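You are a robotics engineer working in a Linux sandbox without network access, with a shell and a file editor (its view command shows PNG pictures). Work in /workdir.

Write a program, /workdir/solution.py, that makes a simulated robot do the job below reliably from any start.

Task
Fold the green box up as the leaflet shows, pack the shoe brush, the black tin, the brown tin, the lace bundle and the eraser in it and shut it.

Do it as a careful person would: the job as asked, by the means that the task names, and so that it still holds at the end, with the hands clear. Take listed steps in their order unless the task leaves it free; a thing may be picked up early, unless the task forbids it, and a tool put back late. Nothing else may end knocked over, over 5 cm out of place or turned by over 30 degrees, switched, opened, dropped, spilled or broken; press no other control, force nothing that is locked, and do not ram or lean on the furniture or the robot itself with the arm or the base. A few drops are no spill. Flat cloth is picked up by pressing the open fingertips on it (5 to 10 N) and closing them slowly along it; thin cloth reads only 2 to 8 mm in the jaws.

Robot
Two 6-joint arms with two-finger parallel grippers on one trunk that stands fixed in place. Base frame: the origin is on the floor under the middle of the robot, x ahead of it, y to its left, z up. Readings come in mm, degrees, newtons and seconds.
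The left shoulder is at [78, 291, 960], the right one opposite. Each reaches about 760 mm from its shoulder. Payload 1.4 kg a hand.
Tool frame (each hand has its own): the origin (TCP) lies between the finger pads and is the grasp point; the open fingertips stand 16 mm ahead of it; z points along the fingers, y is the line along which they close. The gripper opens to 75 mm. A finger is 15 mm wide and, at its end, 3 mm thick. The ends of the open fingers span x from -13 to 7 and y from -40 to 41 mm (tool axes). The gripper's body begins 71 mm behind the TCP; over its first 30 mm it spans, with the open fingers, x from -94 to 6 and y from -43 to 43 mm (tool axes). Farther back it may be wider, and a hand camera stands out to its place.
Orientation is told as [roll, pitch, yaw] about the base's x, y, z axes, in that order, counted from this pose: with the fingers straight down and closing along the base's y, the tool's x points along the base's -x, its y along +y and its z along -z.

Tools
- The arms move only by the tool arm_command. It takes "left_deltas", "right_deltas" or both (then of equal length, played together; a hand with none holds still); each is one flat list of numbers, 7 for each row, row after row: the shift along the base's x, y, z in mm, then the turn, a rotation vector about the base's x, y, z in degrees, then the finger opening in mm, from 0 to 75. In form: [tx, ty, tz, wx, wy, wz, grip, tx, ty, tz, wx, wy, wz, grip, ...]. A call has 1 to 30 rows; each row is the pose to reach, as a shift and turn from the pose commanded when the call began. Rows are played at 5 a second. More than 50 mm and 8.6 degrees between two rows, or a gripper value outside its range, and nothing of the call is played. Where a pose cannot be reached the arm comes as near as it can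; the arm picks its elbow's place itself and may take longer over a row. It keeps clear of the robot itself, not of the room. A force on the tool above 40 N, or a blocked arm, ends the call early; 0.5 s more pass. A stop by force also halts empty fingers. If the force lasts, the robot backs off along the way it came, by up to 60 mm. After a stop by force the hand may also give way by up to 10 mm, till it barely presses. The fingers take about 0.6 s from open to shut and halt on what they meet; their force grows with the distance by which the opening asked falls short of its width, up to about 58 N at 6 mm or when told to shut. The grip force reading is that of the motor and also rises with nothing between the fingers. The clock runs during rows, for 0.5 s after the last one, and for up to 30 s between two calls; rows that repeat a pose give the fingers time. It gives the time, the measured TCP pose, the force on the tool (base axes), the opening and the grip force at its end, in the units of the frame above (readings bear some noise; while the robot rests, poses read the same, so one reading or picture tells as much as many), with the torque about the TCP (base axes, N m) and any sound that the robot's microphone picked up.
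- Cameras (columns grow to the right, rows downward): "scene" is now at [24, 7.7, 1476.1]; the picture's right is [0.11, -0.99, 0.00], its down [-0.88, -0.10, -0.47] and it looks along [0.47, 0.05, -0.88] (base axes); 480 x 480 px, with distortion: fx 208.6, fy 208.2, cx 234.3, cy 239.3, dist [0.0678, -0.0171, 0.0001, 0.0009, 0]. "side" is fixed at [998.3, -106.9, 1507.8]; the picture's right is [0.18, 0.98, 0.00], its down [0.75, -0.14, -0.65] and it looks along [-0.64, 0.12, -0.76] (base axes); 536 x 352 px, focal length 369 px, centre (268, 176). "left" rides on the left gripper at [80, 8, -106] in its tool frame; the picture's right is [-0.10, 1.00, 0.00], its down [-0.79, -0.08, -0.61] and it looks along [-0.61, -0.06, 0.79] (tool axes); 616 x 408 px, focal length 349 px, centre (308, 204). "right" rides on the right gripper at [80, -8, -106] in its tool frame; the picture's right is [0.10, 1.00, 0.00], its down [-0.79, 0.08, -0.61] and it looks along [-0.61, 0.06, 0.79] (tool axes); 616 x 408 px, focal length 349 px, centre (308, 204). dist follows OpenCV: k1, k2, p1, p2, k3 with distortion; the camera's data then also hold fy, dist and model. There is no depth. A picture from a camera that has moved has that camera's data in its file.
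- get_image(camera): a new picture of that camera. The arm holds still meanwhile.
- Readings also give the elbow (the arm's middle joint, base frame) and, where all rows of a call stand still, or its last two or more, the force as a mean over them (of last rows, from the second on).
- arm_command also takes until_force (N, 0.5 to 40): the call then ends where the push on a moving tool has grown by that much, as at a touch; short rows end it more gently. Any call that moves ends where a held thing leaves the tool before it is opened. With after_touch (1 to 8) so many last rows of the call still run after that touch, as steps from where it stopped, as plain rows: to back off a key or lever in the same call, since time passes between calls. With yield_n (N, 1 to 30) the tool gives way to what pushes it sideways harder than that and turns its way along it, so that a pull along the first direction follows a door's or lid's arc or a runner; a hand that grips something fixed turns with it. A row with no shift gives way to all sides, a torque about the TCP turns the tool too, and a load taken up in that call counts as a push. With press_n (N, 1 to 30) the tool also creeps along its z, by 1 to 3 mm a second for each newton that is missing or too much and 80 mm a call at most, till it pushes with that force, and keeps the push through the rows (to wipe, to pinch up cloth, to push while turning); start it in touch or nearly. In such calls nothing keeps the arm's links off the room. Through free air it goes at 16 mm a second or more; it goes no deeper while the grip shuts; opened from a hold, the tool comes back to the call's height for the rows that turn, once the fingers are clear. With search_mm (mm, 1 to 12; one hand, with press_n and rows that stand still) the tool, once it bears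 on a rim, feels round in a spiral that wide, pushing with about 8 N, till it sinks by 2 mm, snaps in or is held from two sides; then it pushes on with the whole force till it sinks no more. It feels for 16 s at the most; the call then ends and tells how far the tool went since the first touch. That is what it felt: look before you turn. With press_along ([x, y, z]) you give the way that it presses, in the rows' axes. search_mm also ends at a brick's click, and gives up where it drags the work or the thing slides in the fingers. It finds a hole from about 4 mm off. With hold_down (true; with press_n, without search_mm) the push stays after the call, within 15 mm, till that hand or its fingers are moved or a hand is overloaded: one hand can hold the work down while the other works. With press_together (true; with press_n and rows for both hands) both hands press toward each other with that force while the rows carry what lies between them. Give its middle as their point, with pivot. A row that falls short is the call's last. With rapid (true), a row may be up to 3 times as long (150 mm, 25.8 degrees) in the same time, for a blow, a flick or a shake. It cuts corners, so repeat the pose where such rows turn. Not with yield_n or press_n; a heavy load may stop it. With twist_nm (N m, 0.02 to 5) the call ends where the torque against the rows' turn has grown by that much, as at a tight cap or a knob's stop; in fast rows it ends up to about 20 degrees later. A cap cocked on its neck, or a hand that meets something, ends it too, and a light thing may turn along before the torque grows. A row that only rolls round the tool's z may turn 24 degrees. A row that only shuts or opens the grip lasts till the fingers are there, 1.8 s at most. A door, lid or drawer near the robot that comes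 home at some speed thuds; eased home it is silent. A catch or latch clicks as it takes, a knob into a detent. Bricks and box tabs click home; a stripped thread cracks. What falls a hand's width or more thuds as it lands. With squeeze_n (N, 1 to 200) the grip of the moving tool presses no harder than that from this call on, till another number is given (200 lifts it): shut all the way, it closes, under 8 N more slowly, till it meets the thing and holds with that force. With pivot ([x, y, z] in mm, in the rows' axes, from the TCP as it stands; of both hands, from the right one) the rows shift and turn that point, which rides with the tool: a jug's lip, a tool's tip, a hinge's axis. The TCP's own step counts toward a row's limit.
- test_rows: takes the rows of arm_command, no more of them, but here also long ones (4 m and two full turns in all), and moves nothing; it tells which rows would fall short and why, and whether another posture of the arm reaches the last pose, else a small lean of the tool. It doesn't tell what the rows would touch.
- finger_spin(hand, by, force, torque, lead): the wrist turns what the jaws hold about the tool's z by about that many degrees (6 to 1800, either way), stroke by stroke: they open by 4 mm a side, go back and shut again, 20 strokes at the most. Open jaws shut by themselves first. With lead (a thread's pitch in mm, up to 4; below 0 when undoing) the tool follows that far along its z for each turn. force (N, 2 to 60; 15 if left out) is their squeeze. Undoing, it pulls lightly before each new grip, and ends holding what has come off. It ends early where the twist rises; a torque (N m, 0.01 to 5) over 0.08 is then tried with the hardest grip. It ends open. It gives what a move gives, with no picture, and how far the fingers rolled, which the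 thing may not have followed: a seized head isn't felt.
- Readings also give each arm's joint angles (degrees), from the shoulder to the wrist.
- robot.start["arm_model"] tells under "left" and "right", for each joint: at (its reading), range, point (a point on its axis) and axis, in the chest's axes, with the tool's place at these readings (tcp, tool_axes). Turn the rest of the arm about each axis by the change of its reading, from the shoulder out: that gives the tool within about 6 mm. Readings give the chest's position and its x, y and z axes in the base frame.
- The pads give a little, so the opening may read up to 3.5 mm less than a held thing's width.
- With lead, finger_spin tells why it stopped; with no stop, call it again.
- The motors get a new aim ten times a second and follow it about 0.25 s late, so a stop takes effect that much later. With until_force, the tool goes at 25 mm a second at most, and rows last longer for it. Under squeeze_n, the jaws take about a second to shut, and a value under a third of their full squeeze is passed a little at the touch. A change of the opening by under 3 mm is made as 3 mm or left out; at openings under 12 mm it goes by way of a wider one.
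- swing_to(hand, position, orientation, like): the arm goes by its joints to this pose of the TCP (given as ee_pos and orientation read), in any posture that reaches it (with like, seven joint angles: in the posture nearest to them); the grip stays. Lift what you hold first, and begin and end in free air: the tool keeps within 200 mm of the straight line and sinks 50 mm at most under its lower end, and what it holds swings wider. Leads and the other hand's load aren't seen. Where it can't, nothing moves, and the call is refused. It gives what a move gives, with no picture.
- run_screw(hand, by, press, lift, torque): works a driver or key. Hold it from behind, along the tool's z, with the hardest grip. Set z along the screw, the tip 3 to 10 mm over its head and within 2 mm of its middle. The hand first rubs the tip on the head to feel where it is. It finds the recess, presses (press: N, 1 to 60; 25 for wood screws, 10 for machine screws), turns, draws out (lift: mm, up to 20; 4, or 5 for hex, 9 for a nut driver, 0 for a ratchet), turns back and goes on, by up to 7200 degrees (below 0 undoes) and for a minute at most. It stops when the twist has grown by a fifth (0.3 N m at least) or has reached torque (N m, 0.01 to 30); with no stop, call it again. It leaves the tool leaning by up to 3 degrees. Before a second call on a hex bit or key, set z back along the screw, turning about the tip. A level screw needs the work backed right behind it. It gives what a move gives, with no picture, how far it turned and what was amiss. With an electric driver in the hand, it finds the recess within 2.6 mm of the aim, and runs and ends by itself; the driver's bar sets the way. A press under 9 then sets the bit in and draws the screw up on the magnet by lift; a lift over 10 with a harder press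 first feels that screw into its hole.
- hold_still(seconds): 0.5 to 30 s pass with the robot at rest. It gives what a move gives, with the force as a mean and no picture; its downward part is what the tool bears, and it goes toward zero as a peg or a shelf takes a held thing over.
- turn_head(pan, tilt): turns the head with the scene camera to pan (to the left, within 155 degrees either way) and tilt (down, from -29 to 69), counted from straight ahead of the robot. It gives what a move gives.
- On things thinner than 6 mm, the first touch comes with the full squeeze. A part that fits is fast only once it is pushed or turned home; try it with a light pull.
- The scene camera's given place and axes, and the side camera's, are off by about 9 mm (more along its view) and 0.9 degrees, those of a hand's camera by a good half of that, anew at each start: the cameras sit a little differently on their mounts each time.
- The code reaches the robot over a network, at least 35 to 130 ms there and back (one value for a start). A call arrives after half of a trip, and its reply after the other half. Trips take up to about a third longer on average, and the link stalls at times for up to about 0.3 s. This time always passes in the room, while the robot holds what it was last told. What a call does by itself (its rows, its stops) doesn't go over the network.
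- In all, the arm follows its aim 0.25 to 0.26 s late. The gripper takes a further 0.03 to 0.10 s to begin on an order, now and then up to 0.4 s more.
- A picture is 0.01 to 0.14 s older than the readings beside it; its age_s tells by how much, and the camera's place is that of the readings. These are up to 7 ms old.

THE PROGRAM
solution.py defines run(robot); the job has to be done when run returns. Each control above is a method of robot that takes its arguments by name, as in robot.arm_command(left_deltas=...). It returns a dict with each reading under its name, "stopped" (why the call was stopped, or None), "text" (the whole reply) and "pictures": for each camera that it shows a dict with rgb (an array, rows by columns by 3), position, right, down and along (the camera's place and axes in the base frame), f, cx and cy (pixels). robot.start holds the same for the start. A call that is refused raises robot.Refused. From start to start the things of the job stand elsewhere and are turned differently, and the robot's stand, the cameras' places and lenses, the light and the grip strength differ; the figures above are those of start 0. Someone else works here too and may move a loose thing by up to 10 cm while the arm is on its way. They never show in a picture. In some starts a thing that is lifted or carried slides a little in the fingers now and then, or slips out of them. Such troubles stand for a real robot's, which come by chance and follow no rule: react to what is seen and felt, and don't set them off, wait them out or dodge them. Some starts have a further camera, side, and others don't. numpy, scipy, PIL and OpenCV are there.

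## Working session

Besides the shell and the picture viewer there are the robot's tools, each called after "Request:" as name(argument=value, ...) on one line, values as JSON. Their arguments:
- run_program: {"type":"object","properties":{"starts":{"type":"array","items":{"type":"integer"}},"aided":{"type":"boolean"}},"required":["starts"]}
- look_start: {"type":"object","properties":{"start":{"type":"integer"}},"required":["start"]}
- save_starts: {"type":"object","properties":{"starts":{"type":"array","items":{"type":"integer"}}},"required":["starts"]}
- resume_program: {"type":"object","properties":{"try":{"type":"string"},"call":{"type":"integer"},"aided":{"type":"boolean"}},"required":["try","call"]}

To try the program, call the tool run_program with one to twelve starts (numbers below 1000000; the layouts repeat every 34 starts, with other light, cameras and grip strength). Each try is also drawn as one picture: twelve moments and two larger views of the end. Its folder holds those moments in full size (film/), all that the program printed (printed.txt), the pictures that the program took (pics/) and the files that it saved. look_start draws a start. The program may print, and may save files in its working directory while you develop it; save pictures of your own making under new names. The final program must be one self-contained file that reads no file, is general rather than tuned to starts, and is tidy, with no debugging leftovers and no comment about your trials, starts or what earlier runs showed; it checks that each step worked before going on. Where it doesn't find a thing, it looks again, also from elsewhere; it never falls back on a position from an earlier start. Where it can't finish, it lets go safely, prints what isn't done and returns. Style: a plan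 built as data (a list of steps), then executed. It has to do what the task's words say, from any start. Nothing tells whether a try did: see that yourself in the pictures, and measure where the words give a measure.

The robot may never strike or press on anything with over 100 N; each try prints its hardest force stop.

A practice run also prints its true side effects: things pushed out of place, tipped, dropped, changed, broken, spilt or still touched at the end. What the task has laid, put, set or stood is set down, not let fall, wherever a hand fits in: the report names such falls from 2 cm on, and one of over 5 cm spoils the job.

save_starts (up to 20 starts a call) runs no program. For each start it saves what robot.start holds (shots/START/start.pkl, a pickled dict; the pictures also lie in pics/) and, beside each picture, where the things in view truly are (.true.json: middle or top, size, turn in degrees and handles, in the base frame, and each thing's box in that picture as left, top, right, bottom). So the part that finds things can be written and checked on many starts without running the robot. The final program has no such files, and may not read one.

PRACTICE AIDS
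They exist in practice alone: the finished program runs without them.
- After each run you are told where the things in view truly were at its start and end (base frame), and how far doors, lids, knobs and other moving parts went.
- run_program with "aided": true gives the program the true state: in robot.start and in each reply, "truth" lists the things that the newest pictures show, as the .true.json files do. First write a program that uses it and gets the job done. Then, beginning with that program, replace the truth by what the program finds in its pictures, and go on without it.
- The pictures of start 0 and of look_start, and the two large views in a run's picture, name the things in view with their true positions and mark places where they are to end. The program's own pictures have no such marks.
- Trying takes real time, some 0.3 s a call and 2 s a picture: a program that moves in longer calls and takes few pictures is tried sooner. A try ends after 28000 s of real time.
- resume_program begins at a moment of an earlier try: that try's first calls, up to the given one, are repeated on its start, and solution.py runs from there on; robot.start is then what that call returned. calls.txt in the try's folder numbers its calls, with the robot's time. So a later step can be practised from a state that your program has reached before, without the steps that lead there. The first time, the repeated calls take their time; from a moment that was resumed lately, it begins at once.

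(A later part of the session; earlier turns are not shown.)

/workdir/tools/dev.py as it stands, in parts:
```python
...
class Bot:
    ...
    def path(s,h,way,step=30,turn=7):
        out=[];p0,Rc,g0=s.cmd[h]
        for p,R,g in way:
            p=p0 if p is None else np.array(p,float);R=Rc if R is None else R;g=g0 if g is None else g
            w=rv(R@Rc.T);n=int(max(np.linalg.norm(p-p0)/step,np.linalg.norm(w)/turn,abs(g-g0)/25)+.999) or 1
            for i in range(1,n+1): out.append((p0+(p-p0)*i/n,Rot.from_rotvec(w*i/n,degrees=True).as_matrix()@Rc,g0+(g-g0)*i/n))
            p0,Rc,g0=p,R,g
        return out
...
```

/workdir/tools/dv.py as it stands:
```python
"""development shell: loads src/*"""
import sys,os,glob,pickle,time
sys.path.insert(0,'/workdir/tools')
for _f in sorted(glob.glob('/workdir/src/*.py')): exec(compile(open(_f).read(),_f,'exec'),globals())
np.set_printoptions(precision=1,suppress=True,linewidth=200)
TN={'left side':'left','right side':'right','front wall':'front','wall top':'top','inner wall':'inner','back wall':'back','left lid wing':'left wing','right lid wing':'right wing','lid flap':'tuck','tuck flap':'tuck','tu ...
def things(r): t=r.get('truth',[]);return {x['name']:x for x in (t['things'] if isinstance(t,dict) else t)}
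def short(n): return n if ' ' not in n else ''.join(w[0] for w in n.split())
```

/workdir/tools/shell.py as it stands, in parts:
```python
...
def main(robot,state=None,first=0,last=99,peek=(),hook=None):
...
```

```bash
cd /workdir; cat > solution.py <<'E'
import sys
sys.path.insert(0,'/workdir/tools')
from shell import *
def run(robot): main(robot)
E
./py -c "import solution" && echo ok; cat src/a_* src/b_* src/c_* src/d_*
```

```text
ok
import collections
import contextlib
import copy
import functools
import itertools
import re

import cv2
import numpy as np
from scipy.interpolate import interp1d
from scipy.ndimage import map_coordinates
from scipy.optimize import least_squares
from scipy.spatial import ConvexHull
from scipy.spatial.distance import cdist
from scipy.spatial.transform import Rotation

# Lengths are in mm, angles in degrees, forces in N and moments in N m.
X, Y, Z = np.eye(3)
TABLE = 740.0


class Trouble(Exception):
    """A step cannot be done as things stand."""


def sin(a):
    return np.sin(np.radians(a))


def cos(a):
    return np.cos(np.radians(a))


def atan2(y, x):
    return np.degrees(np.arctan2(y, x))


def wrap(a):
    return (a + 180) % 360 - 180


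def norm(v):
    return np.sqrt(np.square(v).sum(-1))


def unit(v):
    v = np.asarray(v, float)
    return v / np.maximum(norm(v), 1e-9)[..., None]


def dot(a, b):
    return (a * b).sum(-1)


def cross(a, b):
    return a[..., [1, 2, 0]] * b[..., [2, 0, 1]] - a[..., [2, 0, 1]] * b[..., [1, 2, 0]]


def rot(w):
    """Rotation matrices of rotation vectors."""
    w = np.radians(w)
    return cv2.Rodrigues(w)[0] if w.ndim == 1 else Rotation.from_rotvec(w).as_matrix()


def yawed(a):
    """Rotation matrices about the vertical."""
    c, s, o = cos(a), sin(a), np.zeros_like(a)
    return np.stack([c, -s, o, s, c, o, o, o, o + 1], -1).reshape(*np.shape(a), 3, 3)


def rotvec(R):
    return Rotation.from_matrix(R).as_rotvec(degrees=True)


def apply(R, v):
    return (R @ np.asarray(v, float)[..., None])[..., 0]


def spread(a, b, step):
    """From a to b, both included, in steps of at most this size."""
    return np.linspace(a, b, int(np.ceil(abs(b - a) / step)) + 1)


def attitude(fingers, camera):
    """The tool's axes with the fingers pointing one way and the camera's side turned toward another."""
    z = unit(fingers)
    x = unit(camera - z * dot(z, np.asarray(camera, float))[..., None])
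    return np.stack([x, cross(z, x), z], -1)


def leaning(lean, toward, roll):
    """Fingers down with the camera's side at azimuth roll, then tipped to point toward an azimuth."""
    return rot(lean * np.array([sin(toward), -cos(toward), 0])) @ attitude(-Z, np.array([cos(roll), sin(roll), 0]))
# ---------------------------------------------------------------- the arms

SOFTNESS = np.array([.716, .716, .716, 5.2, 5.2, 5.2])   # a joint's give, degrees per N m
FLEX = np.array([.05, .05, .03, .3, .3, .1])             # give that the motors do not read
PLAY = np.array([0, 0, 0, .15, .15, .3])
TIP = np.array([0, 0, 16.])
# Balls that cover the hand (x, y, z, radius); a finger's y counts from its pad.
FINGER_BALLS = np.array([[0, 1, 11, 6], [-3, 2, 0, 9], [-4, 4, -15, 11], [-23, 3, -15, 10], [-3, 10, -35, 12],
                         [-48, 5, -35, 12], [-3, 17, -57, 12], [-45, 16, -57, 15], [-85, 17, -57, 13]], float)
BODY_BALLS = np.array([[-12, 24, -86, 16], [-12, -24, -86, 16], [-78, 20, -86, 18], [-78, -20, -86, 18],
                       [-44, 0, -120, 29], [-44, 0, -155, 31], [88, 0, -120, 17], [55, 0, -118, 9], [22, 0, -118, 9]], float)
RADII = np.r_[np.repeat(FINGER_BALLS[:, 3], 2), BODY_BALLS[:, 3], 29, 31, 31, 48, 41, 36, 36, 40, 55, 40, 40, 40]


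def hand_balls(p, R, grip):
    grip = np.broadcast_to(grip, p.shape[:-1])[..., None, None]
    sides = np.tile([[1, 1, 1], [1, -1, 1]], (len(FINGER_BALLS), 1))
    fingers = (np.repeat(FINGER_BALLS[:, :3], 2, 0) + grip / 2 * Y) * sides
    return p[..., None, :] + np.concatenate([fingers, BODY_BALLS[:, :3] + 0 * grip], -2) @ np.swapaxes(R, -1, -2)


def finger_rim():
    """Points along the edges of one finger whose pad lies at y = 0."""
    edges = [[(6.5, 2.3, 16), (6.5, 6, -2), (6.5, 13, -25), (6.5, 25, -52)], [(6.5, 0, 16), (6.5, 0, -52)],
             [(-6, 2.3, 16), (-64, 6, -42), (-94, 25, -52)], [(-6, 0, 16), (-64, 0, -42), (-94, 0, -52)]]
    return np.concatenate([np.linspace(a, b, int(norm(np.subtract(b, a)) / 1.5)) for e in edges for a, b in zip(e, e[1:])])


RIM = finger_rim()


def fingers(grip):
    return np.r_[RIM + grip / 2 * Y, (RIM + grip / 2 * Y) * [1, -1, 1]]


def lowest(R, points):
    """The middle of those points of the tool that would touch a table first."""
    height = points @ R[2]
    return points[height < height.min() + .3].mean(0)


PRESSES = np.array([leaning(lean, toward, roll) for lean in (0, 15, 28, 40, 52)
                    for toward in range(0, 360, 30 if lean else 360) for roll in range(0, 360, 30)])
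PRESS_TIPS = np.array([lowest(R, fingers(0)) for R in PRESSES])


def tool_pose(reply, name):
    turn = Rotation.from_euler("xyz", reply[name + "_orientation"], degrees=True)
    return np.array(reply[name + "_ee_pos"]), turn.as_matrix() * [-1, 1, -1]


def camera_pose(data):
    return np.array(data["position"], float), rot(rotvec(np.array([data["right"], data["down"], data["along"]]).T))


class Arm:
    """Kinematics of one arm in the angles azimuth, shoulder, elbow, wrist pitch, wrist swing and roll.

    The motors' readings differ from the true angles; `errors` holds the joints' offsets (0:6), the shift of
    the arm's foot (6:9), of its camera (9:12), the camera's turn (12:15), and extra flex and play (15:27).
    """

    def __init__(self, name, start):
        model, used = start["arm_model"][name], [0, 1, 3, 4, 5, 6]
        origin, axes = np.array(start["chest position"]), np.array(start["chest axes"])
        point, axis = np.array(model["point"])[used] @ axes + origin, np.array(model["axis"])[used] @ axes
        tcp, R = model["tcp"] @ axes + origin, rot(rotvec((model["tool_axes"] @ axes).T))
        wrist = point[5] + R[:, 2] * dot(point[4] - point[5], R[:, 2])
        self.name = name
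        self.foot = np.r_[point[0, :2], point[1, 2]]
        self.lengths = norm(np.diff([self.foot, *point[1:4], wrist], axis=0))
        self.wrist = (wrist - tcp) @ R
        now = self.angles(tcp, R)
        sign = np.sign(dot(self.chain(now)[3], axis))[:, None]
        spans = np.array(model["range"])[used] - np.array(model["at"])[used, None]
        self.low, self.high = np.sort(now[:, None] + sign * spans).T
        self.errors = np.zeros(27)
        (p, R), (eye, view) = tool_pose(start, name), camera_pose(start["pictures"][name])
        self.mount = (eye - p) @ R, R.T @ view

    def chain(self, a):
        """The tool's place and axes, and a point and the axis of each joint."""
        o = np.zeros_like(a[..., 0])
        out, across = np.stack([cos(a[..., 0]), sin(a[..., 0]), o], -1), np.stack([-sin(a[..., 0]), cos(a[..., 0]), o], -1)
        points, pitch = [self.foot + 0 * out, self.foot + self.lengths[0] * out], o
        for i in (1, 2, 3):
            pitch = pitch + a[..., i]
            link = cos(pitch)[..., None] * out - sin(pitch)[..., None] * Z
            points.append(points[-1] + self.lengths[i] * link)
        swing = sin(pitch)[..., None] * out + cos(pitch)[..., None] * Z
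        z = cos(a[..., 4:5]) * link + sin(a[..., 4:5]) * across
        side = cos(a[..., 4:5]) * across - sin(a[..., 4:5]) * link
        c, s = cos(a[..., 5:]), sin(a[..., 5:])
        R = np.stack([s * side - c * swing, c * side + s * swing, z], -1)
        return (points[4] - R @ self.wrist, R, np.stack(points + points[-1:], -2),
                np.stack([Z + 0 * out, across, across, across, swing, z], -2))

    def angles(self, p, R):
        """The angles for a pose of the tool, NaN where it is too far."""
        w, z = p + R @ self.wrist - self.foot, R[..., 2]
        azimuth = atan2(w[..., 1], w[..., 0])
        o = np.zeros_like(azimuth)
        out, across = np.stack([cos(azimuth), sin(azimuth), o], -1), np.stack([-sin(azimuth), cos(azimuth), o], -1)
        swing, pitch = np.degrees(np.arcsin(np.clip(dot(z, across), -1, 1))), atan2(-z[..., 2], dot(z, out))
        offset, upper, fore, link = self.lengths
        r, down = dot(w, out) - offset - link * cos(pitch), -w[..., 2] - link * sin(pitch)
        bend = (r * r + down * down - upper ** 2 - fore ** 2) / (2 * upper * fore)
        elbow = np.degrees(np.arccos(np.where(abs(bend) < 1, bend, np.nan)))
        shoulder = atan2(down, r) - atan2(fore * sin(elbow), upper + fore * cos(elbow))
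        along = cos(pitch)[..., None] * out - sin(pitch)[..., None] * Z
        side = cos(swing)[..., None] * across - sin(swing)[..., None] * along
        roll = atan2(dot(R[..., 1], cross(along, across)), dot(R[..., 1], side))
        return np.stack([azimuth, shoulder, elbow, wrap(pitch - shoulder - elbow), swing, roll], -1)

    def torques(self, a, wrench):
        """The joint torques with which the tool exerts a force and a moment about the TCP."""
        p, _, points, axes = self.chain(a)
        return dot(axes, cross((p[..., None, :] - points) / 1000, wrench[..., None, :3]) + wrench[..., None, 3:])

    def weight(self, a):
        """The torques of the arm's own weight."""
        p, R, points, axes = self.chain(a)
        masses = [(1.5, 1, points[..., 1:3, :].mean(-2)), (1., 2, points[..., 2:4, :].mean(-2)),
                  (.9, 3, points[..., 4, :]), (.7, 5, p + R @ np.array([-40, 0, -100.]))]
        return sum(dot(axes, cross(c[..., None, :] - points, -.0098 * m * Z)) * (np.arange(6) <= last)
                   for m, last, c in masses)

    def misreading(self, a, errors=None, weight=None):
        """The true angles less those that are read."""
        e, t = self.errors if errors is None else errors, self.weight(a) if weight is None else weight
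        return e[:6] + (FLEX + e[15:21]) * t + (PLAY + e[21:]) * np.tanh(10 * t)

    def solve(self, p, R):
        """The true angles that truly put the tool there."""
        return self.angles(p - self.errors[6:9], R)

    def pose(self, a):
        p, R = self.chain(a)[:2]
        return p + self.errors[6:9], R

    def camera(self, read, errors, weight=None):
        """The true place and axes of the hand's camera at these readings."""
        p, R = self.chain(read + self.misreading(read, errors, weight))[:2]
        return p + errors[6:9] + R @ (self.mount[0] + errors[9:12]), R @ rot(errors[12:15]) @ self.mount[1]

    def aim(self, a, torques=0):
        """The angles to command for true angles while the joints push with these torques."""
        return a - self.misreading(a) + (SOFTNESS + FLEX) * torques

    def room(self, a):
        """Degrees left to the nearest end of a joint, or to the stretched elbow."""
        left = np.minimum(np.minimum(a - self.low, self.high - a).min(-1), a[..., 2] - 15)
        return np.nan_to_num(left, nan=-99)

    def slack(self, a, aim):
        """How many mm farther the command could lie off the arm before the arm counts as blocked."""
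        return np.minimum(140 - norm(self.chain(aim)[0] - self.chain(a - self.misreading(a))[0]),
                          6 * (14.4 - abs(aim - a + self.misreading(a)).max(-1)))

    def balls(self, a, grip):
        """The middles of the balls that cover the hand and the arm; RADII go with them."""
        p, R, points, axes = self.chain(a)
        shoulder, elbow, fore, wrist = (points[..., i, :] for i in (1, 2, 3, 4))
        link, swing = unit(wrist - fore), axes[..., 4, :]
        bow = cross(axes[..., 3, :], unit(elbow - fore))
        links = [wrist + 38 * swing, wrist + 73 * swing + 3 * link, wrist + 70 * swing - 22 * link, fore + 8 * link,
                 *(fore + (elbow - fore) * t + bow * b for t, b in ((.1, 15), (.3, 25), (.5, 30), (.7, 32), (.95, 25))),
                 *(elbow + (shoulder - elbow) * t for t in (.25, .5, .75))]
        return np.concatenate([hand_balls(p, R, grip), np.stack(links, -2)], -2) + self.errors[6:9]
# ---------------------------------------------------------------- the box

CARD = 3.0


def rectangle(u, v0, v1):
    return [(-u, v0), (u, v0), (u, v1), (-u, v1)]


def blank():
    """Each panel of the flat blank: its parent, the way out from its crease, the crease's distance, its outline.

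    u runs from the base's middle to the right side, v to the lid. Folding the base tips the box onto its back.
    """
    tabs = [(-95.5, -203.3), (-73, -203.3), (-72, -206.3), (-41, -206.3), (-40, -203.3)]
    panels = {
        "base": (None, -Y, -91.5, rectangle(101.5, -91.5, 91.5)),
        "front": ("base", -Y, 91.5, rectangle(101.5, -144.5, -91.5)),
        "top": ("front", -Y, 144.5, [(-98.3, -151.5), (98.3, -151.5), (101.5, -144.5), (-101.5, -144.5)]),
        "inner": ("top", -Y, 151.5, tabs + [(-u, v) for u, v in tabs[::-1]] + [(98.3, -151.5), (-98.3, -151.5)]),
        "back": ("base", Y, 91.5, rectangle(101.5, 91.5, 144.5)),
        "lid": ("back", Y, 144.5, rectangle(97, 144.5, 317.5)),
        "tuck": ("lid", Y, 317.5, [(-92, 317.5), (92, 317.5), (80, 362), (-80, 362)]),
    }
    ear = np.array([(104.5, 88), (152.3, 88), (152.3, 129), (143, 148), (104.5, 148)])
    wing = np.array([(97, 150), (106, 152.5), (113, 157), (124, 169), (132, 181.5), (141.7, 200), (141.7, 293.5),
                     (97, 310.5)])
    for side, s in (("left", -1), ("right", 1)):
        panels[side] = ("base", s * X, 101.5, np.array([(101.5, -88), (154.4, -88), (154.4, 88), (101.5, 88)]) * [s, 1])
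        panels[side + " front ear"] = (side, -Y, 88, ear * [s, -1])
        panels[side + " back ear"] = (side, Y, 88, ear * [s, 1])
        panels[side + " wing"] = ("lid", s * X, 97, wing * [s, 1])
    return {name: (*p[:3], np.c_[p[3], np.zeros(len(p[3]))]) for name, p in panels.items()}


PANELS = blank()
AXES = {name: cross(panel[1], Z) for name, panel in PANELS.items()}
EDGES = {name: np.concatenate([np.linspace(a, b, int(norm(b - a) / 40) + 1, endpoint=False)
                               for a, b in zip(p[3], np.roll(p[3], -1, 0))]) for name, p in PANELS.items()}


def family(name):
    """A panel and all that hangs on it."""
    names = [name]
    for other, panel in PANELS.items():
        if panel[0] in names:
            names.append(other)
    return names


class Box:
    """Where the box stands and how far each crease is folded."""

    def __init__(self, x, y, yaw, folds=()):
        self.x, self.y, self.yaw = self.where = np.array([x, y, yaw], float)
        self.folds = {**dict.fromkeys(PANELS, 0.), **dict(folds)}
        self.R, self.origin = rot(yaw * Z), np.array([x, y, TABLE])
        self.frames = {None: (self.R, self.origin + CARD / 2 * Z)}
        for name, (parent, out, distance, _) in PANELS.items():
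            R, t = self.frames[parent]
            turned = R @ rot(AXES[name] * self.folds[name])
            self.frames[name] = turned, t + (R - turned) @ out * distance

    def folded(self, folds):
        return Box(self.x, self.y, self.yaw, {**self.folds, **folds})

    def place(self, point):
        """A point given in u, v and the height over the table."""
        return self.origin + apply(self.R, point)

    def on(self, name, point):
        """Where a point of the flat blank is now; its third value counts inward from the card's middle."""
        R, t = self.frames[name]
        return t + apply(R, point)

    def crease(self, name):
        """A point on a panel's crease and the axis about which it folds."""
        return self.on(name, PANELS[name][1] * PANELS[name][2]), self.frames[name][0] @ AXES[name]

    def changed(self, change):
        """The box with its x, y, yaw and then each of its folds changed by so much."""
        return Box(*(self.where + change[:3]), {name: self.folds[name] + c for name, c in zip(PANELS, change[3:])})

    def rim(self):
        """Points along the edges of all panels."""
        return np.concatenate([self.on(name, points) for name, points in EDGES.items()])

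    def carried(self, points, places):
        """Where these points would be if the box stood at each of the places (x, y, yaw)."""
        turn = yawed(places[:, 2] - self.yaw)
        return (points - self.origin) @ turn.swapaxes(1, 2) + (places * [1, 1, 0] + TABLE * Z)[:, None]

    def blocks(self, without=()):
        """The panels as obstacles."""
        spans = {name: (p[3].min(0), p[3].max(0)) for name, p in PANELS.items() if name not in without}
        return [(self.on(name, (a + b) / 2), self.frames[name][0], (b - a + CARD * Z) / 2) for name, (a, b) in spans.items()]
# ---------------------------------------------------------------- moving

BEAM = (np.array([42, 0, 847.]), np.eye(3), np.array([122, 440, 48.]))   # the robot's own cross beam
COLUMN = (np.array([0, 0, 700.]), np.eye(3), np.array([85, 85, 100.]))
TABLETOP = (np.array([400, 0, TABLE - 500]), np.eye(3), np.array([900, 900, 500.]))
FINGERS = 2 * len(FINGER_BALLS)
HAND = FINGERS + len(BODY_BALLS)


def distances(points, blocks):
    """The distance from each point to the nearest block."""
    middles, axes, halves = (np.array(part) for part in zip(*blocks))
    local = (points @ np.concatenate(axes, 1)).reshape(*points.shape[:-1], len(blocks), 3) - np.einsum("bi,bij->bj", middles, axes)
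    return norm(np.maximum(abs(local) - halves, 0)).min(-1)


def gaps(balls, blocks):
    return distances(balls, blocks) - RADII[:balls.shape[-2]]


def tucked(balls):
    """How far the hand stays from its own upper arm."""
    apart = norm(balls[..., FINGERS:HAND, None, :] - balls[..., None, -3:, :]).min(-1)
    return (apart - RADII[FINGERS:HAND]).min(-1) - RADII[-1]


def between(balls, others):
    """The distance from each pose of one arm to the nearest of the other arm's poses."""
    b = others.reshape(-1, 3)
    nearest = [(cdist(part.reshape(-1, 3), b) - np.resize(RADII, len(b))).min(-1).reshape(len(part), len(RADII))
               for part in np.array_split(balls, len(balls) // 100 + 1)]
    return (np.concatenate(nearest) - RADII).min(-1)


def way(p, R, grip, force=(0, 0, 0), tip=TIP, moment=(0, 0, 0)):
    """A waypoint: the tool's point tip is at p and exerts a force and a moment there."""
    lever = R @ tip
    return p - lever, R, grip, np.r_[force, moment + cross(lever / 1000, np.asarray(force))]


class Hand(Arm):
    """An arm with what it was last told and what it last read."""

    def __init__(self, name, start):
        super().__init__(name, start)
        self.friction = np.array([.2, .5, .5, .45, .35, .3])   # how far a joint stays behind its command
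        self.grip, self.wrench, self.heading = start[name + "_grip_width"], np.zeros(6), np.zeros(6)
        self.parked = np.array([15 if name == "left" else -15, -100, 95, 85, 0, 0.])
        self.note(start)
        self.let_be()

    def note(self, reply):
        self.read = self.angles(*tool_pose(reply, self.name))
        self.opening = reply[self.name + "_grip_width"]

    def let_be(self):
        """Take the pose that is read as the one commanded."""
        self.command, self.wrench, self.heading = self.read, np.zeros(6), np.zeros(6)
        self.target = self.actual()

    def actual(self):
        """The true angles now."""
        load = self.command - self.read
        load = (load - np.clip(load, -self.friction, self.friction)) / SOFTNESS
        return self.read + self.misreading(self.read) - FLEX * load

    def at(self, tip=TIP):
        p, R = self.pose(self.actual())
        return p + R @ tip

    def posture(self, waypoint):
        """The angles and the opening at a waypoint."""
        return self.solve(*waypoint[:2]), waypoint[2]

    def lag(self):
        """How far the TCP stays behind where it is meant to be."""
        return self.pose(self.target)[0] - self.pose(self.actual())[0]

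    def line(self, waypoints, step=30, turn=6.):
        """The rows (angles, opening, wrench) that lead straight through the waypoints."""
        rows, (p0, R0), grip0, wrench0 = [], self.pose(self.target), self.grip, self.wrench
        for p, R, grip, wrench in waypoints:
            w = rotvec(R @ R0.T)
            n = int(max(norm(p - p0) / step, norm(w) / turn, norm((wrench - wrench0)[:3]) / 3.1) + 1)
            t = np.arange(1, n + 1)[:, None] / n
            rows += zip(self.solve(p0 + (p - p0) * t, rot(w * t) @ R0), grip0 + (grip - grip0) * t[:, 0],
                        wrench0 + (wrench - wrench0) * t)
            p0, R0, grip0, wrench0 = p, R, grip, wrench
        if min(self.room(row[0]) for row in rows) < -1:
            raise Trouble(f"the {self.name} hand cannot reach that")
        return rows

    def commands(self, rows):
        """The angles to command for these rows, with the joints' give and friction allowed for."""
        out = []
        for a, self.grip, self.wrench in rows:
            self.heading = np.clip(self.heading + (a - self.target) / .15, -1, 1)
            self.target = a
            aim = self.aim(a, self.torques(a, self.wrench)) + self.friction * self.heading
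            out.append(np.r_[np.clip(aim, self.low + .3, self.high - .3), self.grip])
        return out


class Body:
    """Both arms, and the way to the robot."""

    def __init__(self, robot):
        self.robot, self.reply = robot, robot.start
        self.hands = self.left, self.right = Hand("left", robot.start), Hand("right", robot.start)
        self.furniture, self.box = [BEAM], None
        self.carrying, self.clicks = False, 0

    def other(self, hand):
        return self.right if hand is self.left else self.left

    def take_in(self, reply):
        self.reply = reply
        self.clicks += sum(line.count("click") for line in reply["text"].split("\n") if line.startswith("heard"))
        for hand in self.hands:
            hand.note(reply)

    def wait(self, seconds):
        self.take_in(self.robot.hold_still(seconds=seconds))

    def play(self, tracks, **options):
        """Play rows for one hand or both. Card that comes and goes between open fingers is no reason to stop."""
        count = max(map(len, tracks.values()))
        commands = np.array([h.commands(tracks[h] + tracks[h][-1:] * (count - len(tracks[h]))) if h in tracks
                             else [np.r_[h.command, h.grip]] * count for h in self.hands])
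        while commands.size:
            commands = np.concatenate([[[np.r_[h.command, c[0, 6]]] for h, c in zip(self.hands, commands)], commands], 1)
            poses = [h.chain(c[:, :6])[:2] for h, c in zip(self.hands, commands)]
            sizes = np.max([np.maximum(norm(np.diff(p, axis=0)) / 46, norm(rotvec(R[1:] @ R[:-1].swapaxes(1, 2))) / 8)
                            for p, R in poses], 0)
            times = np.concatenate([[0]] + [i + np.linspace(0, 1, int(size) + 2)[1:] for i, size in enumerate(sizes)])
            commands = interp1d(range(commands.shape[1]), commands, axis=1)(times)
            deltas = {}
            for hand, c in zip(self.hands, commands[:, :31]):
                p, R = hand.chain(c[:, :6])[:2]
                deltas[hand.name + "_deltas"] = np.c_[p - p[0], rotvec(R @ R[0].T), np.clip(c[:, 6], 0, 75)][1:].ravel().tolist()
                hand.command = c[-1, :6]
            self.take_in(self.robot.arm_command(**deltas, **options))
            stopped = self.reply["stopped"] or ""
            short = [line for line in self.reply["text"].split("\n") if "out of reach" in line]
            if "left the tool" in stopped and not self.carrying and not short:
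                for hand in self.hands:
                    hand.command = hand.read
                row = re.search(r"row (\d+)", stopped)
                commands = commands[:, min(int(row[1]) if row else 30, 30, len(times) - 1):]
            elif stopped or short:
                for hand in self.hands:
                    hand.let_be()
                raise Trouble(f"a move was cut short: {stopped or short[0]}")
            else:
                commands = commands[:, 31:]

    def move(self, ways, step=30, turn=6., rest=1, **options):
        """Move one hand or both straight through their waypoints."""
        tracks = {hand: hand.line(waypoints, step, turn) for hand, waypoints in ways.items()}
        self.play({hand: rows + rows[-1:] * rest for hand, rows in tracks.items()}, **options)

    def grasp(self, hand, grip, **options):
        self.play({hand: [(hand.target, grip, hand.wrench)] * 5}, **options)

    def clearance(self, hand, a, grip, blocks, others=None):
        """How far an arm in these postures stays from the furniture, the table, the blocks and the other arm."""
        balls = hand.balls(a, grip)
        free = np.minimum(gaps(balls, self.furniture + [TABLETOP] + blocks).min(-1), tucked(balls) - 10)
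        return free if others is None else np.minimum(free, between(balls, others) - 10)

    def route(self, hand, start, goal, width, blocks, others):
        """The postures on the shortest of many detours that keeps clear of everything, if there is one."""
        weights = np.array([1, 1, 1, .8, .7, .6])

        def raised(a, height):
            p, R = hand.pose(a)
            return hand.solve(p + height * Z, R)

        def through(stops):
            legs = [np.linspace(a, b, int(abs((b - a) * weights).max() / 3) + 2)[1:] for a, b in zip(stops, stops[1:])]
            return np.concatenate(legs)

        def routes():
            yield [start, goal]
            random = np.random.default_rng(0)
            ups, downs = ([raised(a, height) for height in (0, 40, 90, 160, 240)] for a in (start, goal))
            ups, downs = ([a for a in these if hand.room(a) > 0] or these[:1] for these in (ups, downs))
            detours = (start + goal) / 2 + random.normal(size=(160, 6)) * [35, 25, 25, 20, 20, 20] - [0, 15, 0, 0, 0, 0]
            found = [[start, a, b, goal] for a, b in itertools.product(ups, downs)]
            found += [[start, random.choice(ups[:3]), a, random.choice(downs[:3]), goal] for a in detours if hand.room(a) > 0]
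            yield from sorted(found, key=lambda stops: abs(np.diff(stops, axis=0) * weights).max(1).sum())

        ends = self.clearance(hand, np.array([start, goal]), width, blocks, others)
        best, best_margin = None, -99
        for stops in routes() if between(hand.balls(goal, width)[None], others)[0] > 0 else ():
            path = through(stops)
            gone = np.arange(1, len(path) + 1)
            wanted = np.minimum(np.minimum(ends[0] + 3 * gone - 4, ends[1] + 3 * gone[::-1] - 4), 30)
            free = self.clearance(hand, path, width, blocks, others)
            margin = (free - wanted).min()
            if margin > best_margin and (free > np.minimum(wanted, 8) - 4).all():
                best, best_margin = list(path[:-1][1::2]) + [goal, goal], margin
            if margin >= 0:
                break
        return best

    def follow(self, hand, path, grip):
        if abs(path[-1] - hand.target).max() > .1 or grip != hand.grip:
            self.play({hand: [(a, grip, np.zeros(6)) for a in path]})
            if (abs(hand.command - hand.read) > hand.friction + .4).any():
                hand.command = hand.read + .6 * hand.friction * hand.heading
                self.play({hand: [(path[-1], grip, np.zeros(6))] * 2})

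    def travel(self, goals, blocks=None, parking=True):
        """Bring one hand or both through free air, each to its posture and opening; if need be, hands are parked first."""
        blocks = (self.box.blocks() if self.box else []) if blocks is None else blocks
        parks, known = {hand: (hand.parked, hand.grip) for hand in self.hands}, {}
        for parked, order in itertools.product([(), *zip(self.hands), self.hands, self.hands[::-1]] if parking else [()],
                                               itertools.permutations(goals)):
            now, legs = {hand: (hand.target, hand.opening) for hand in self.hands}, []
            for hand, (goal, grip) in [(hand, parks[hand]) for hand in parked] + [(hand, goals[hand]) for hand in order]:
                other, (start, opening) = self.other(hand), now[hand]
                key = hand, *start, *goal, *now[other][0]
                if key not in known:
                    known[key] = self.route(hand, start, goal, max(grip, opening), blocks, other.balls(*now[other]))
                if known[key] is None:
                    break
                now[hand], legs = (goal, grip), legs + [(hand, known[key], grip)]
            else:
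                for leg in legs:
                    self.follow(*leg)
                return
        raise Trouble("the hands find no clear way")
```

```bash
cd /workdir; cat src/g_* src/k_*
```

```text
# ---------------------------------------------------------------- folding with two hands

def pressing(box, hold, force=(0, 0, 0), height=0):
    """The waypoint at which shut fingers press on a spot of the box, or hover over it."""
    spot, turn = hold
    return way(box.place(spot) + height * Z, PRESSES[turn], 0, force, PRESS_TIPS[turn])


def resistance(box, name, angle):
    """The moment with which a crease, at rest as in this box, resists being bent to an angle."""
    _, out, _, outline = PANELS[name]
    rest = max(box.folds[name], 0)
    before = rest / .55 + 9
    yielding = np.interp(max(angle, before), [0, 20, 50, 65, 100, 130], [0, 1.7, 1.8, 1.6, 1.15, .95]) / 1000
    return np.ptp(outline @ cross(out, Z)) * yielding * np.clip((angle - rest) / (before - rest), 0, 1)


def folding_force(box, name, point, moment):
    """The least force at a point that has this moment about a crease."""
    origin, axis = box.crease(name)
    sweep = cross(axis, point - origin)
    return 1000 * moment * sweep / dot(sweep, sweep)


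def meeting(box, name, p, R, points, heading):
    """The fingertip comes toward p along a heading: where it first touches the panel, and with which of its points."""
    axes, origin = box.frames[name]
    outline = PANELS[name][3]
    start = p + (points - points[points[:, 2] > 15.9].mean(0)) @ R.T
    sides = np.array([outline.min(0) - CARD / 2 * Z, outline.max(0) + CARD / 2 * Z])
    crossings = (sides[:, None] - (start - origin) @ axes) / (heading @ axes + 1e-9)
    enter, leave = crossings.min(0).max(1), crossings.max(0).min(1)
    enter[enter > leave] = np.inf
    if enter.min() == np.inf:
        raise Trouble(f"the fingers would miss the {name}")
    first = enter < enter.min() + .4
    return start[first].mean(0) + enter.min() * heading, points[first].mean(0)


def stroke(function):
    """The moves that a function makes can be told apart, and worked out anew for the box as it is seen later."""
    def make(box, *arguments):
        move = function(box, *arguments)
        move.name = repr([function.__name__] + [a for a in arguments if not isinstance(a, list)])
        move.arguments, move.anew = arguments, lambda box: make(box, *arguments)
        return move
    return make


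class Move:
    """One way to do a stroke: waypoints for a hand in named parts, the box at each, and the panels it may touch."""

    def __init__(self, touches, cost=0.):
        self.touches, self.cost = touches, cost
        self.ways, self.boxes, self.parts, self.tips = [], [], {}, {}
        self.held, self.helpers = 999, []   # the other hand holds the box for so many waypoints, and may help after them

    def add(self, part, box, p, R, grip, force=(0, 0, 0), tip=TIP, moment=(0, 0, 0)):
        self.ways.append(way(p, R, grip, force, tip, moment))
        self.boxes.append(box)
        self.parts.setdefault(part, []).append(self.ways[-1])
        self.tips[part] = tip

    def kept(self):
        """The waypoints that matter for planning: those that lie apart, and the one with the greatest force."""
        p, R, _, wrench = (np.array(part) for part in zip(*self.ways))
        marks, kept = np.c_[p, 120 * R[:, :, 0], 120 * R[:, :, 2], 5 * wrench[:, :3]], [0]
        while (far := cdist(marks, marks[kept]).min(1)).max() > 22:
            kept.append(far.argmax())
        return np.array(sorted({*kept, norm(wrench[:, :3]).argmax()}))

    def keys(self):
        return *(np.array(part)[self.kept] for part in zip(*self.ways)), [self.boxes[i] for i in self.kept]

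    def fit(self):
        """How much room the box leaves to the hand."""
        room = []
        for p, R, grip, _, box in zip(*self.keys):
            raised = [block for block in box.blocks(self.touches) if block[0][2] > TABLE + 5] + [BEAM]
            room += [gaps(hand_balls(p, R, grip), box.blocks() + [TABLETOP])[FINGERS:].min() + 8,
                     5 * distances(p + fingers(grip)[::3] @ R.T, raised[:-1] or [COLUMN]).min()]
        return min(room)

    def swept(self, hand):
        return hand.balls(hand.solve(*self.keys[:2]), self.keys[2])

    def elsewhere(self, places):
        """The key waypoints if the box stood at each of these places (x, y, yaw), or at one for each waypoint."""
        (p, R, grip, wrench, _), box = self.keys, self.boxes[0]
        places = places.reshape(len(places), -1, 3)
        turn = yawed(places[..., 2] - box.yaw)
        return (apply(turn, p - box.origin) + places * [1, 1, 0] + TABLE * Z, turn @ R, grip,
                np.concatenate([apply(turn, wrench[:, :3]), apply(turn, wrench[:, 3:])], -1))


class Folder(Watcher):
    """Chooses which hand works and how the other one holds the box down, and brings both there."""

    def __init__(self, robot):
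        super().__init__(robot)
        self.hold, self.tried = None, collections.Counter()

    def rate(self, hand, move, places):
        """How much room a move leaves to a hand's arm, in mm, with the box at each place; and the arm's postures."""
        p, R, grip, wrench = move.elsewhere(places)
        a = hand.solve(p, R)
        free = 3 * hand.room(a).min(1) - 999 * (abs(np.diff(a, axis=1)).max((1, 2)) > 100)
        good, free = free > 3, np.minimum(free, 0)
        if good.any():
            aim, balls = hand.aim(a[good], hand.torques(a[good], wrench[good])), hand.balls(a[good], grip)
            free[good] = np.min([3 * hand.room(a[good]), 3 * hand.room(aim), 3 * hand.slack(a[good], aim) + 8,
                                 65 - 5 * abs(aim - hand.aim(a[good]))[..., 3],
                                 gaps(balls, self.furniture).min(-1) - 5, tucked(balls) - 15,
                                 (balls[..., 2] - RADII)[..., HAND:].min(-1) - TABLE - 10,
                                 gaps(hand.balls(aim, grip) - hand.errors[6:9], [BEAM]).min(-1) + 5], (0, 2))
        return np.minimum(free, min(move.fit, 30) if free.max() > 0 else 0) - move.cost, a

    def holds(self, hand, spots, force, boxes):
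        """The ways to press with shut fingers on one of these spots of the box, wherever these boxes stand."""
        which, turn = np.divmod(np.arange(len(spots) * len(PRESSES)), len(PRESSES))
        free, swept = np.full(len(which), 30.), np.zeros((len(which), 0, len(RADII), 3))
        for _, group in itertools.groupby(boxes, lambda box: (box.x, box.y, box.yaw)):
            group = list(group)
            raised = [b for box in group for b in box.blocks() if b[0][2] > TABLE + 4] + [BEAM]
            R, lever = PRESSES[turn], apply(PRESSES, PRESS_TIPS)[turn]
            p = group[0].place(spots)[which] - lever
            a = hand.solve(p, R)
            free = np.min([free, 3 * hand.room(a), 3 * hand.room(hand.solve(p + 30 * Z, R)), self.inland(p + lever)], 0)
            which, turn, free, swept, a, lever = (part[free > 8] for part in (which, turn, free, swept, a, lever))
            aim, plain = (hand.aim(a, hand.torques(a, np.c_[np.tile(f, (len(a), 1)), cross(lever / 1000, f)]))
                          for f in (force, force * Z))
            balls, aimed = hand.balls(a, 0.), hand.balls(aim, 0.) - hand.errors[6:9]
            free = np.min([free, gaps(balls, self.furniture).min(-1) - 5, gaps(aimed, [BEAM]).min(-1) + 5,
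                           3 * hand.room(aim), 3 * hand.slack(a, np.array([aim, plain])).min(0), gaps(balls, raised)[:, 4:].min(-1) + 8,
                           gaps(balls, [TABLETOP])[:, FINGERS:].min(-1)], 0)
            swept = np.concatenate([swept, np.stack([balls, aimed, hand.balls(plain, 0.)], 1)], 1)
            which, turn, free, swept, a = (part[free > 3] for part in (which, turn, free, swept, a))
        return free - .01 * abs(a - hand.target).max(1, initial=0), swept, np.array(spots, float)[which], turn

    def helper(self, hand, move, place, known):
        """The best move, with its score, by which the other hand helps while a hand stays at the end of its own move."""
        other, places = self.other(hand), np.array([place], float)
        if (other, "helpers") not in known:
            rated = [(self.rate(other, helper, places), helper) for helper in move.helpers]
            known[other, "helpers"] = [(score, other.balls(a[[0, -1]], 0.), helper) for ((score,), (a,)), helper in rated if score > 0]
        p, R, grip, _ = move.elsewhere(places)
        busy = hand.balls(hand.solve(p[0, -3:], R[0, -3:]), grip[-3:])
        return max(((min(score, between(balls, busy).min() - 12 - helper.cost), helper) for score, balls, helper in known[other, "helpers"]),
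                   key=lambda pair: pair[0], default=(0, None))

    def choose(self, moves, place, spots=None, press=0, hands=None):
        """With the box at a place: the best score, its hand and move, and with spots the other hand's hold."""
        places = np.array([place], float)
        rated = [(.6 ** self.tried[move.name], *self.rate(hand, move, places), hand, move) for move in moves for hand in hands or self.hands]
        best, known, weighed = (0, None, None, None), {}, collections.Counter()
        for trust, (score,), (a,), hand, move in sorted(rated, key=lambda r: -r[0] * r[1][0]):
            if trust * score > best[0] + 1 and move.helpers:
                score = min(score, self.helper(hand, move, place, known)[0])
            if trust * score <= best[0] + 1 or weighed[hand] > 14:
                continue
            weighed[hand] += 1
            p, _, grip, wrench = move.elsewhere(places)
            boxes = [Box(*(b.where + place - move.boxes[0].where), b.folds) for b in move.keys[4]]
            swept, hold = hand.balls(a, grip), None
            score = min(score, min(gaps(b, box.blocks())[-12:].min() for b, box in zip(swept, boxes)) - 5 - move.cost)
            if spots is not None:
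                held = sum(move.kept < move.held)
                p, wrench, grip, a, swept, boxes = p[0, :held], wrench[0, :held], grip[:held], a[:held], swept[:held], boxes[:held]
                other, forces = self.other(hand), wrench[:, :3] * [1, 1, 0]
                if other not in known:
                    known[other] = self.holds(other, spots, -press * Z - .7 * forces[norm(forces).argmax()], boxes[::-2])
                room, balls, spot, turn = known[other]
                twist = abs(cross((p - boxes[0].place(spot)[:, None]) / 1000, forces)[..., 2] + wrench[:, 5]).max(1)
                scores = np.minimum(np.minimum(room, 75 - 100 * twist) - move.cost, score + .001 * room)
                good = scores > best[0]
                if not good.any():
                    continue
                aimed = hand.balls(hand.aim(a, hand.torques(a, wrench)), grip)
                for k, these in enumerate((swept, aimed, aimed)):
                    good = scores > best[0]
                    scores[good] = np.minimum(scores[good], between(balls[good, k], these) - 10 - move.cost)
                score, hold = scores.max(), (spot[scores.argmax()], turn[scores.argmax()])
            if trust * score > best[0]:
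                best = trust * score, hand, move, hold
        return best

    def space(self, boxes, places):
        """How far the box in these shapes stays from everything else, and within the table, at each place."""
        box = boxes[0]
        free = distances(box.carried(np.concatenate([b.rim() for b in boxes]), places), self.furniture + [COLUMN]).min(1)
        return np.minimum(free, self.inland(box.carried(box.on("base", [(0, 0, 0)]), places)[:, 0]) - 70)

    def places(self, middle, size, count):
        """Places around a middle to which the box can be slid in a straight line."""
        box, here, found = self.box, self.box.where, [middle[None]]
        least = min(self.space([box], here[None])[0] - 1, 6)
        while len(found) < count / 10 and sum(map(len, found)) < count:
            places = middle + self.random.uniform(-size, size, (1000, 3)) * [1, 1.2, .55]
            for share, needed in ((1, 7), (.5, least), (.25, least), (.75, least)):
                places = places[self.space([box], here + share * (places - here)) > needed]
            found.append(places)
        return np.concatenate(found)[:count]

    def survey(self, moves, spots=None, press=0):
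        """The best score with its place, among those to which the box can be slid."""
        here, found = self.box.where, []
        wide = self.places(here, 190, 400)
        for hand in self.hands:
            best = -99, here
            for size, trials in ((None, 14), (40, 8), (15, 5)):
                places = self.places(best[1], size, 100) if size else wide
                effort = norm((places - here) * [1, 1, 3]) / 60
                bounds = np.max([self.rate(hand, move, places)[0] for move in moves], 0)
                bounds = np.minimum(bounds, 3 * self.space(moves[0].boxes[::6], places)) - effort
                for _ in range(trials):
                    i = bounds.argmax()
                    if bounds[i] < best[0] + 2:
                        break
                    score = min(self.choose(moves, places[i], spots, press, [hand])[0] - effort[i], bounds[i])
                    best = max(best, (score, places[i]), key=lambda pair: pair[0])
                    bounds -= np.exp(-(norm((places - places[i]) * [1, 1, 3]) / (size or 70) * 2) ** 2) * (bounds[i] - score + 1)
                if best[0] > 17:
                    break
            found.append(best)
        return max(found, key=lambda pair: pair[0])

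    def aside(self, hand, swept, boxes):
        """A near posture for an idle hand, out of the way of the other arm's postures and of the box in these shapes."""
        noise = self.random.normal(size=(300, 6)) * self.random.uniform(size=(300, 1)) * [45, 25, 25, 20, 15, 0]
        goals = np.r_[[hand.target], hand.target + noise[:150], hand.parked + noise[150:]]
        goals = goals[hand.room(goals) > 5]
        free = self.clearance(hand, goals, hand.grip, [block for box in boxes for block in box.blocks()], swept)
        if free.max() < 12:
            raise Trouble(f"the {hand.name} hand cannot make way")
        return goals[(2 * np.minimum(free, 40) - abs(goals - hand.target).max(1) / 3).argmax()], hand.grip

    def begin(self, hand, move, hold, press=0):
        """Bring a hand to a move's first waypoint, and press the box down with the other one; gives the move as it is now."""
        if hand is None:
            raise Trouble("the hands find no room to work")
        other = self.other(hand)
        self.tried[move.name] += 1
        goal = other.posture(pressing(self.box, hold, height=30)) if hold else self.aside(other, move.swept(hand), move.keys[4])
        self.travel({other: goal, hand: hand.posture(move.ways[0])})
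        self.glance()
        if hold:
            self.hold = other, hold, press
            self.press({other: hold}, press)
        return hand, move.anew(self.box)

    def press(self, holds, force):
        self.move({hand: [pressing(self.box, hold, height=5)] for hand, hold in holds.items()}, step=12)
        self.move({hand: [pressing(self.box, hold, -f * Z) for f in (3, force)] for hand, hold in holds.items()}, step=3)

    def lift_off(self, holds):
        self.move({hand: [pressing(self.box, hold, height=h) for h in (0, 30)] for hand, hold in holds.items()}, step=12)

    def work(self, hand, waypoints, step=8, shift=0, rest=1):
        """Move a hand while the one that holds the box pushes back against it."""
        rows = hand.line([(p + shift, *more) for p, *more in waypoints], step)
        tracks = {hand: rows + rows[-1:] * rest}
        if self.hold:
            other, hold, press = self.hold
            tracks[other] = [(other.target, 0, pressing(self.box, hold, -press * Z - wrench[:3] * [.7, .7, 0])[3])
                             for _, _, wrench in tracks[hand]]
        self.play(tracks)

    def unhold(self):
        if self.hold:
            (hand, hold, _), self.hold = self.hold, None
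            self.lift_off({hand: hold})

    def slide(self, x, y, yaw):
        """Slide the box over the table with a fingertip of each hand."""
        box = self.box
        change = np.array([x - box.x, y - box.y, wrap(yaw - box.yaw)])
        count = int(max(norm(change[:2]) / 10, abs(change[2]) / 3)) + 2
        boxes = [Box(*([box.x, box.y, box.yaw] + change * t), box.folds) for t in np.linspace(0, 1, count)]
        spots = [(u, v, CARD) for u in (-60, 60) for v in (-55, 60)]
        spots += [(u, v, CARD) for u in (-60, 60) for v, name in ((-175, "front"), (120, "back"), (180, "back"), (250, "back"))
                  if box.folds[name] < 2]
        (room, balls, spot, turn), (room2, balls2, spot2, turn2) = (
            self.holds(hand, spots, -10 * Z + 4 * unit(change * [1, 1, 0]), [boxes[0], boxes[count // 2], boxes[-1]])
            for hand in self.hands)
        best = 3, None
        for i in np.random.default_rng(0).permutation(len(room))[:60 if len(room2) else 0]:
            apart = np.min([between(balls2[:, k], balls[i, k]) for k in range(9)], 0)
            scores = np.minimum(np.minimum(room2, apart - 10), room[i]) * np.minimum(norm(spot2 - spot[i]) / 320, 1) ** 2
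            if scores.max() > best[0]:
                best = scores.max(), {self.left: (spot[i], turn[i]), self.right: (spot2[scores.argmax()], turn2[scores.argmax()])}
        holds = best[1]
        if not holds:
            raise Trouble("the hands cannot slide the box there")
        self.travel({hand: hand.posture(pressing(box, hold, height=30)) for hand, hold in holds.items()})
        self.glance()
        self.press(holds, 10)
        drags = {hand: 5 * unit(boxes[-1].place(hold[0]) - boxes[-2].place(hold[0])) for hand, hold in holds.items()}
        self.move({hand: [pressing(b, hold, -10 * Z + 5 * unit(b.place(hold[0]) - a.place(hold[0])))
                          for a, b in zip(boxes, boxes[1:])] for hand, hold in holds.items()}, step=12, rest=2)
        self.box = boxes[-1]
        for _ in range(4):
            lags = {hand: (self.box.place(spot) - hand.at(PRESS_TIPS[turn])) * [1, 1, 0] for hand, (spot, turn) in holds.items()}
            if max(map(norm, lags.values())) < 4:
                break
            drags = {hand: drags[hand] + unit(lag) * min(.2 * norm(lag), 2) for hand, lag in lags.items()}
            self.move({hand: [pressing(self.box, hold, drags[hand] - 10 * Z)] for hand, hold in holds.items()}, rest=2)
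        self.lift_off(holds)
# ---------------------------------------------------------------- the plan

# A folding step is done when each panel of its goal stands at least at that angle.
Step = collections.namedtuple("Step", "words action thing goal loose", defaults=({}, ()))
LID = ["back", "lid", "tuck"]
PLAN = [
    *(Step(f"raise the {side} side", Job.raise_side, side, {side: 82}, family(side)) for side in ("right", "left")),
    *(Step(f"fold the {ear} in", Job.fold_ear, ear, {ear: 78}, [ear]) for ear in ("right front ear", "left front ear", "right back ear")),
    Step("raise the front wall", Job.raise_front, None, {"front": 35}, family("front")),
    Step("roll the front wall over its ears and lock it", Job.lock_front, None, {"front": 82, "inner": 75}, family("front")),
    Step("fold the left back ear in", Job.fold_ear, "left back ear", {"left back ear": 78}, ["left back ear"]),
    Step("raise the back wall", Job.raise_back, None, {"back": 22}, ["back"]),
    Step("raise the lid", Job.raise_lid, None, {"lid": 11}, LID),
    *(Step(f"fold the {wing} in", Job.fold_wing, wing, {wing: 89}, [wing] + LID) for wing in ("right wing", "left wing")),
    Step("fold the tuck in", Job.fold_tuck, None, {"tuck": 62}, LID),
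    *(Step(f"pack the {name}", Job.pack, name) for name in GOODS),
    Step("shut the lid", Job.shut, None, {"back": 80, "lid": 85}, LID),
]
ATTEMPTS = 6


def done(job, step, leeway):
    if step.thing in GOODS:
        return job.packed(step.thing)
    return all(job.box.folds[name] >= least - leeway for name, least in step.goal.items())


def carry_out(job, step):
    """Try a step till a look shows that it is done."""
    for attempt in range(ATTEMPTS):
        try:
            step.action(job, step.thing)
        except Trouble as trouble:
            print(f"{step.words}: {trouble}")
            job.back_off()
        job.look(step.loose)
        if done(job, step, max(attempt - 1, 0)):
            return
    raise Trouble(f"could not {step.words}")


def run(robot):
    job, steps = Job(robot), list(PLAN)
    try:
        job.get_ready()
        while steps:
            carry_out(job, steps[0])
            steps.pop(0)
    except (Trouble, robot.Refused) as trouble:
        print(f"Stopped: {trouble}. Not done: {'; '.join(step.words for step in steps)}.")
        job.back_off()
    with contextlib.suppress(Trouble, robot.Refused):
        job.stand_back()
```

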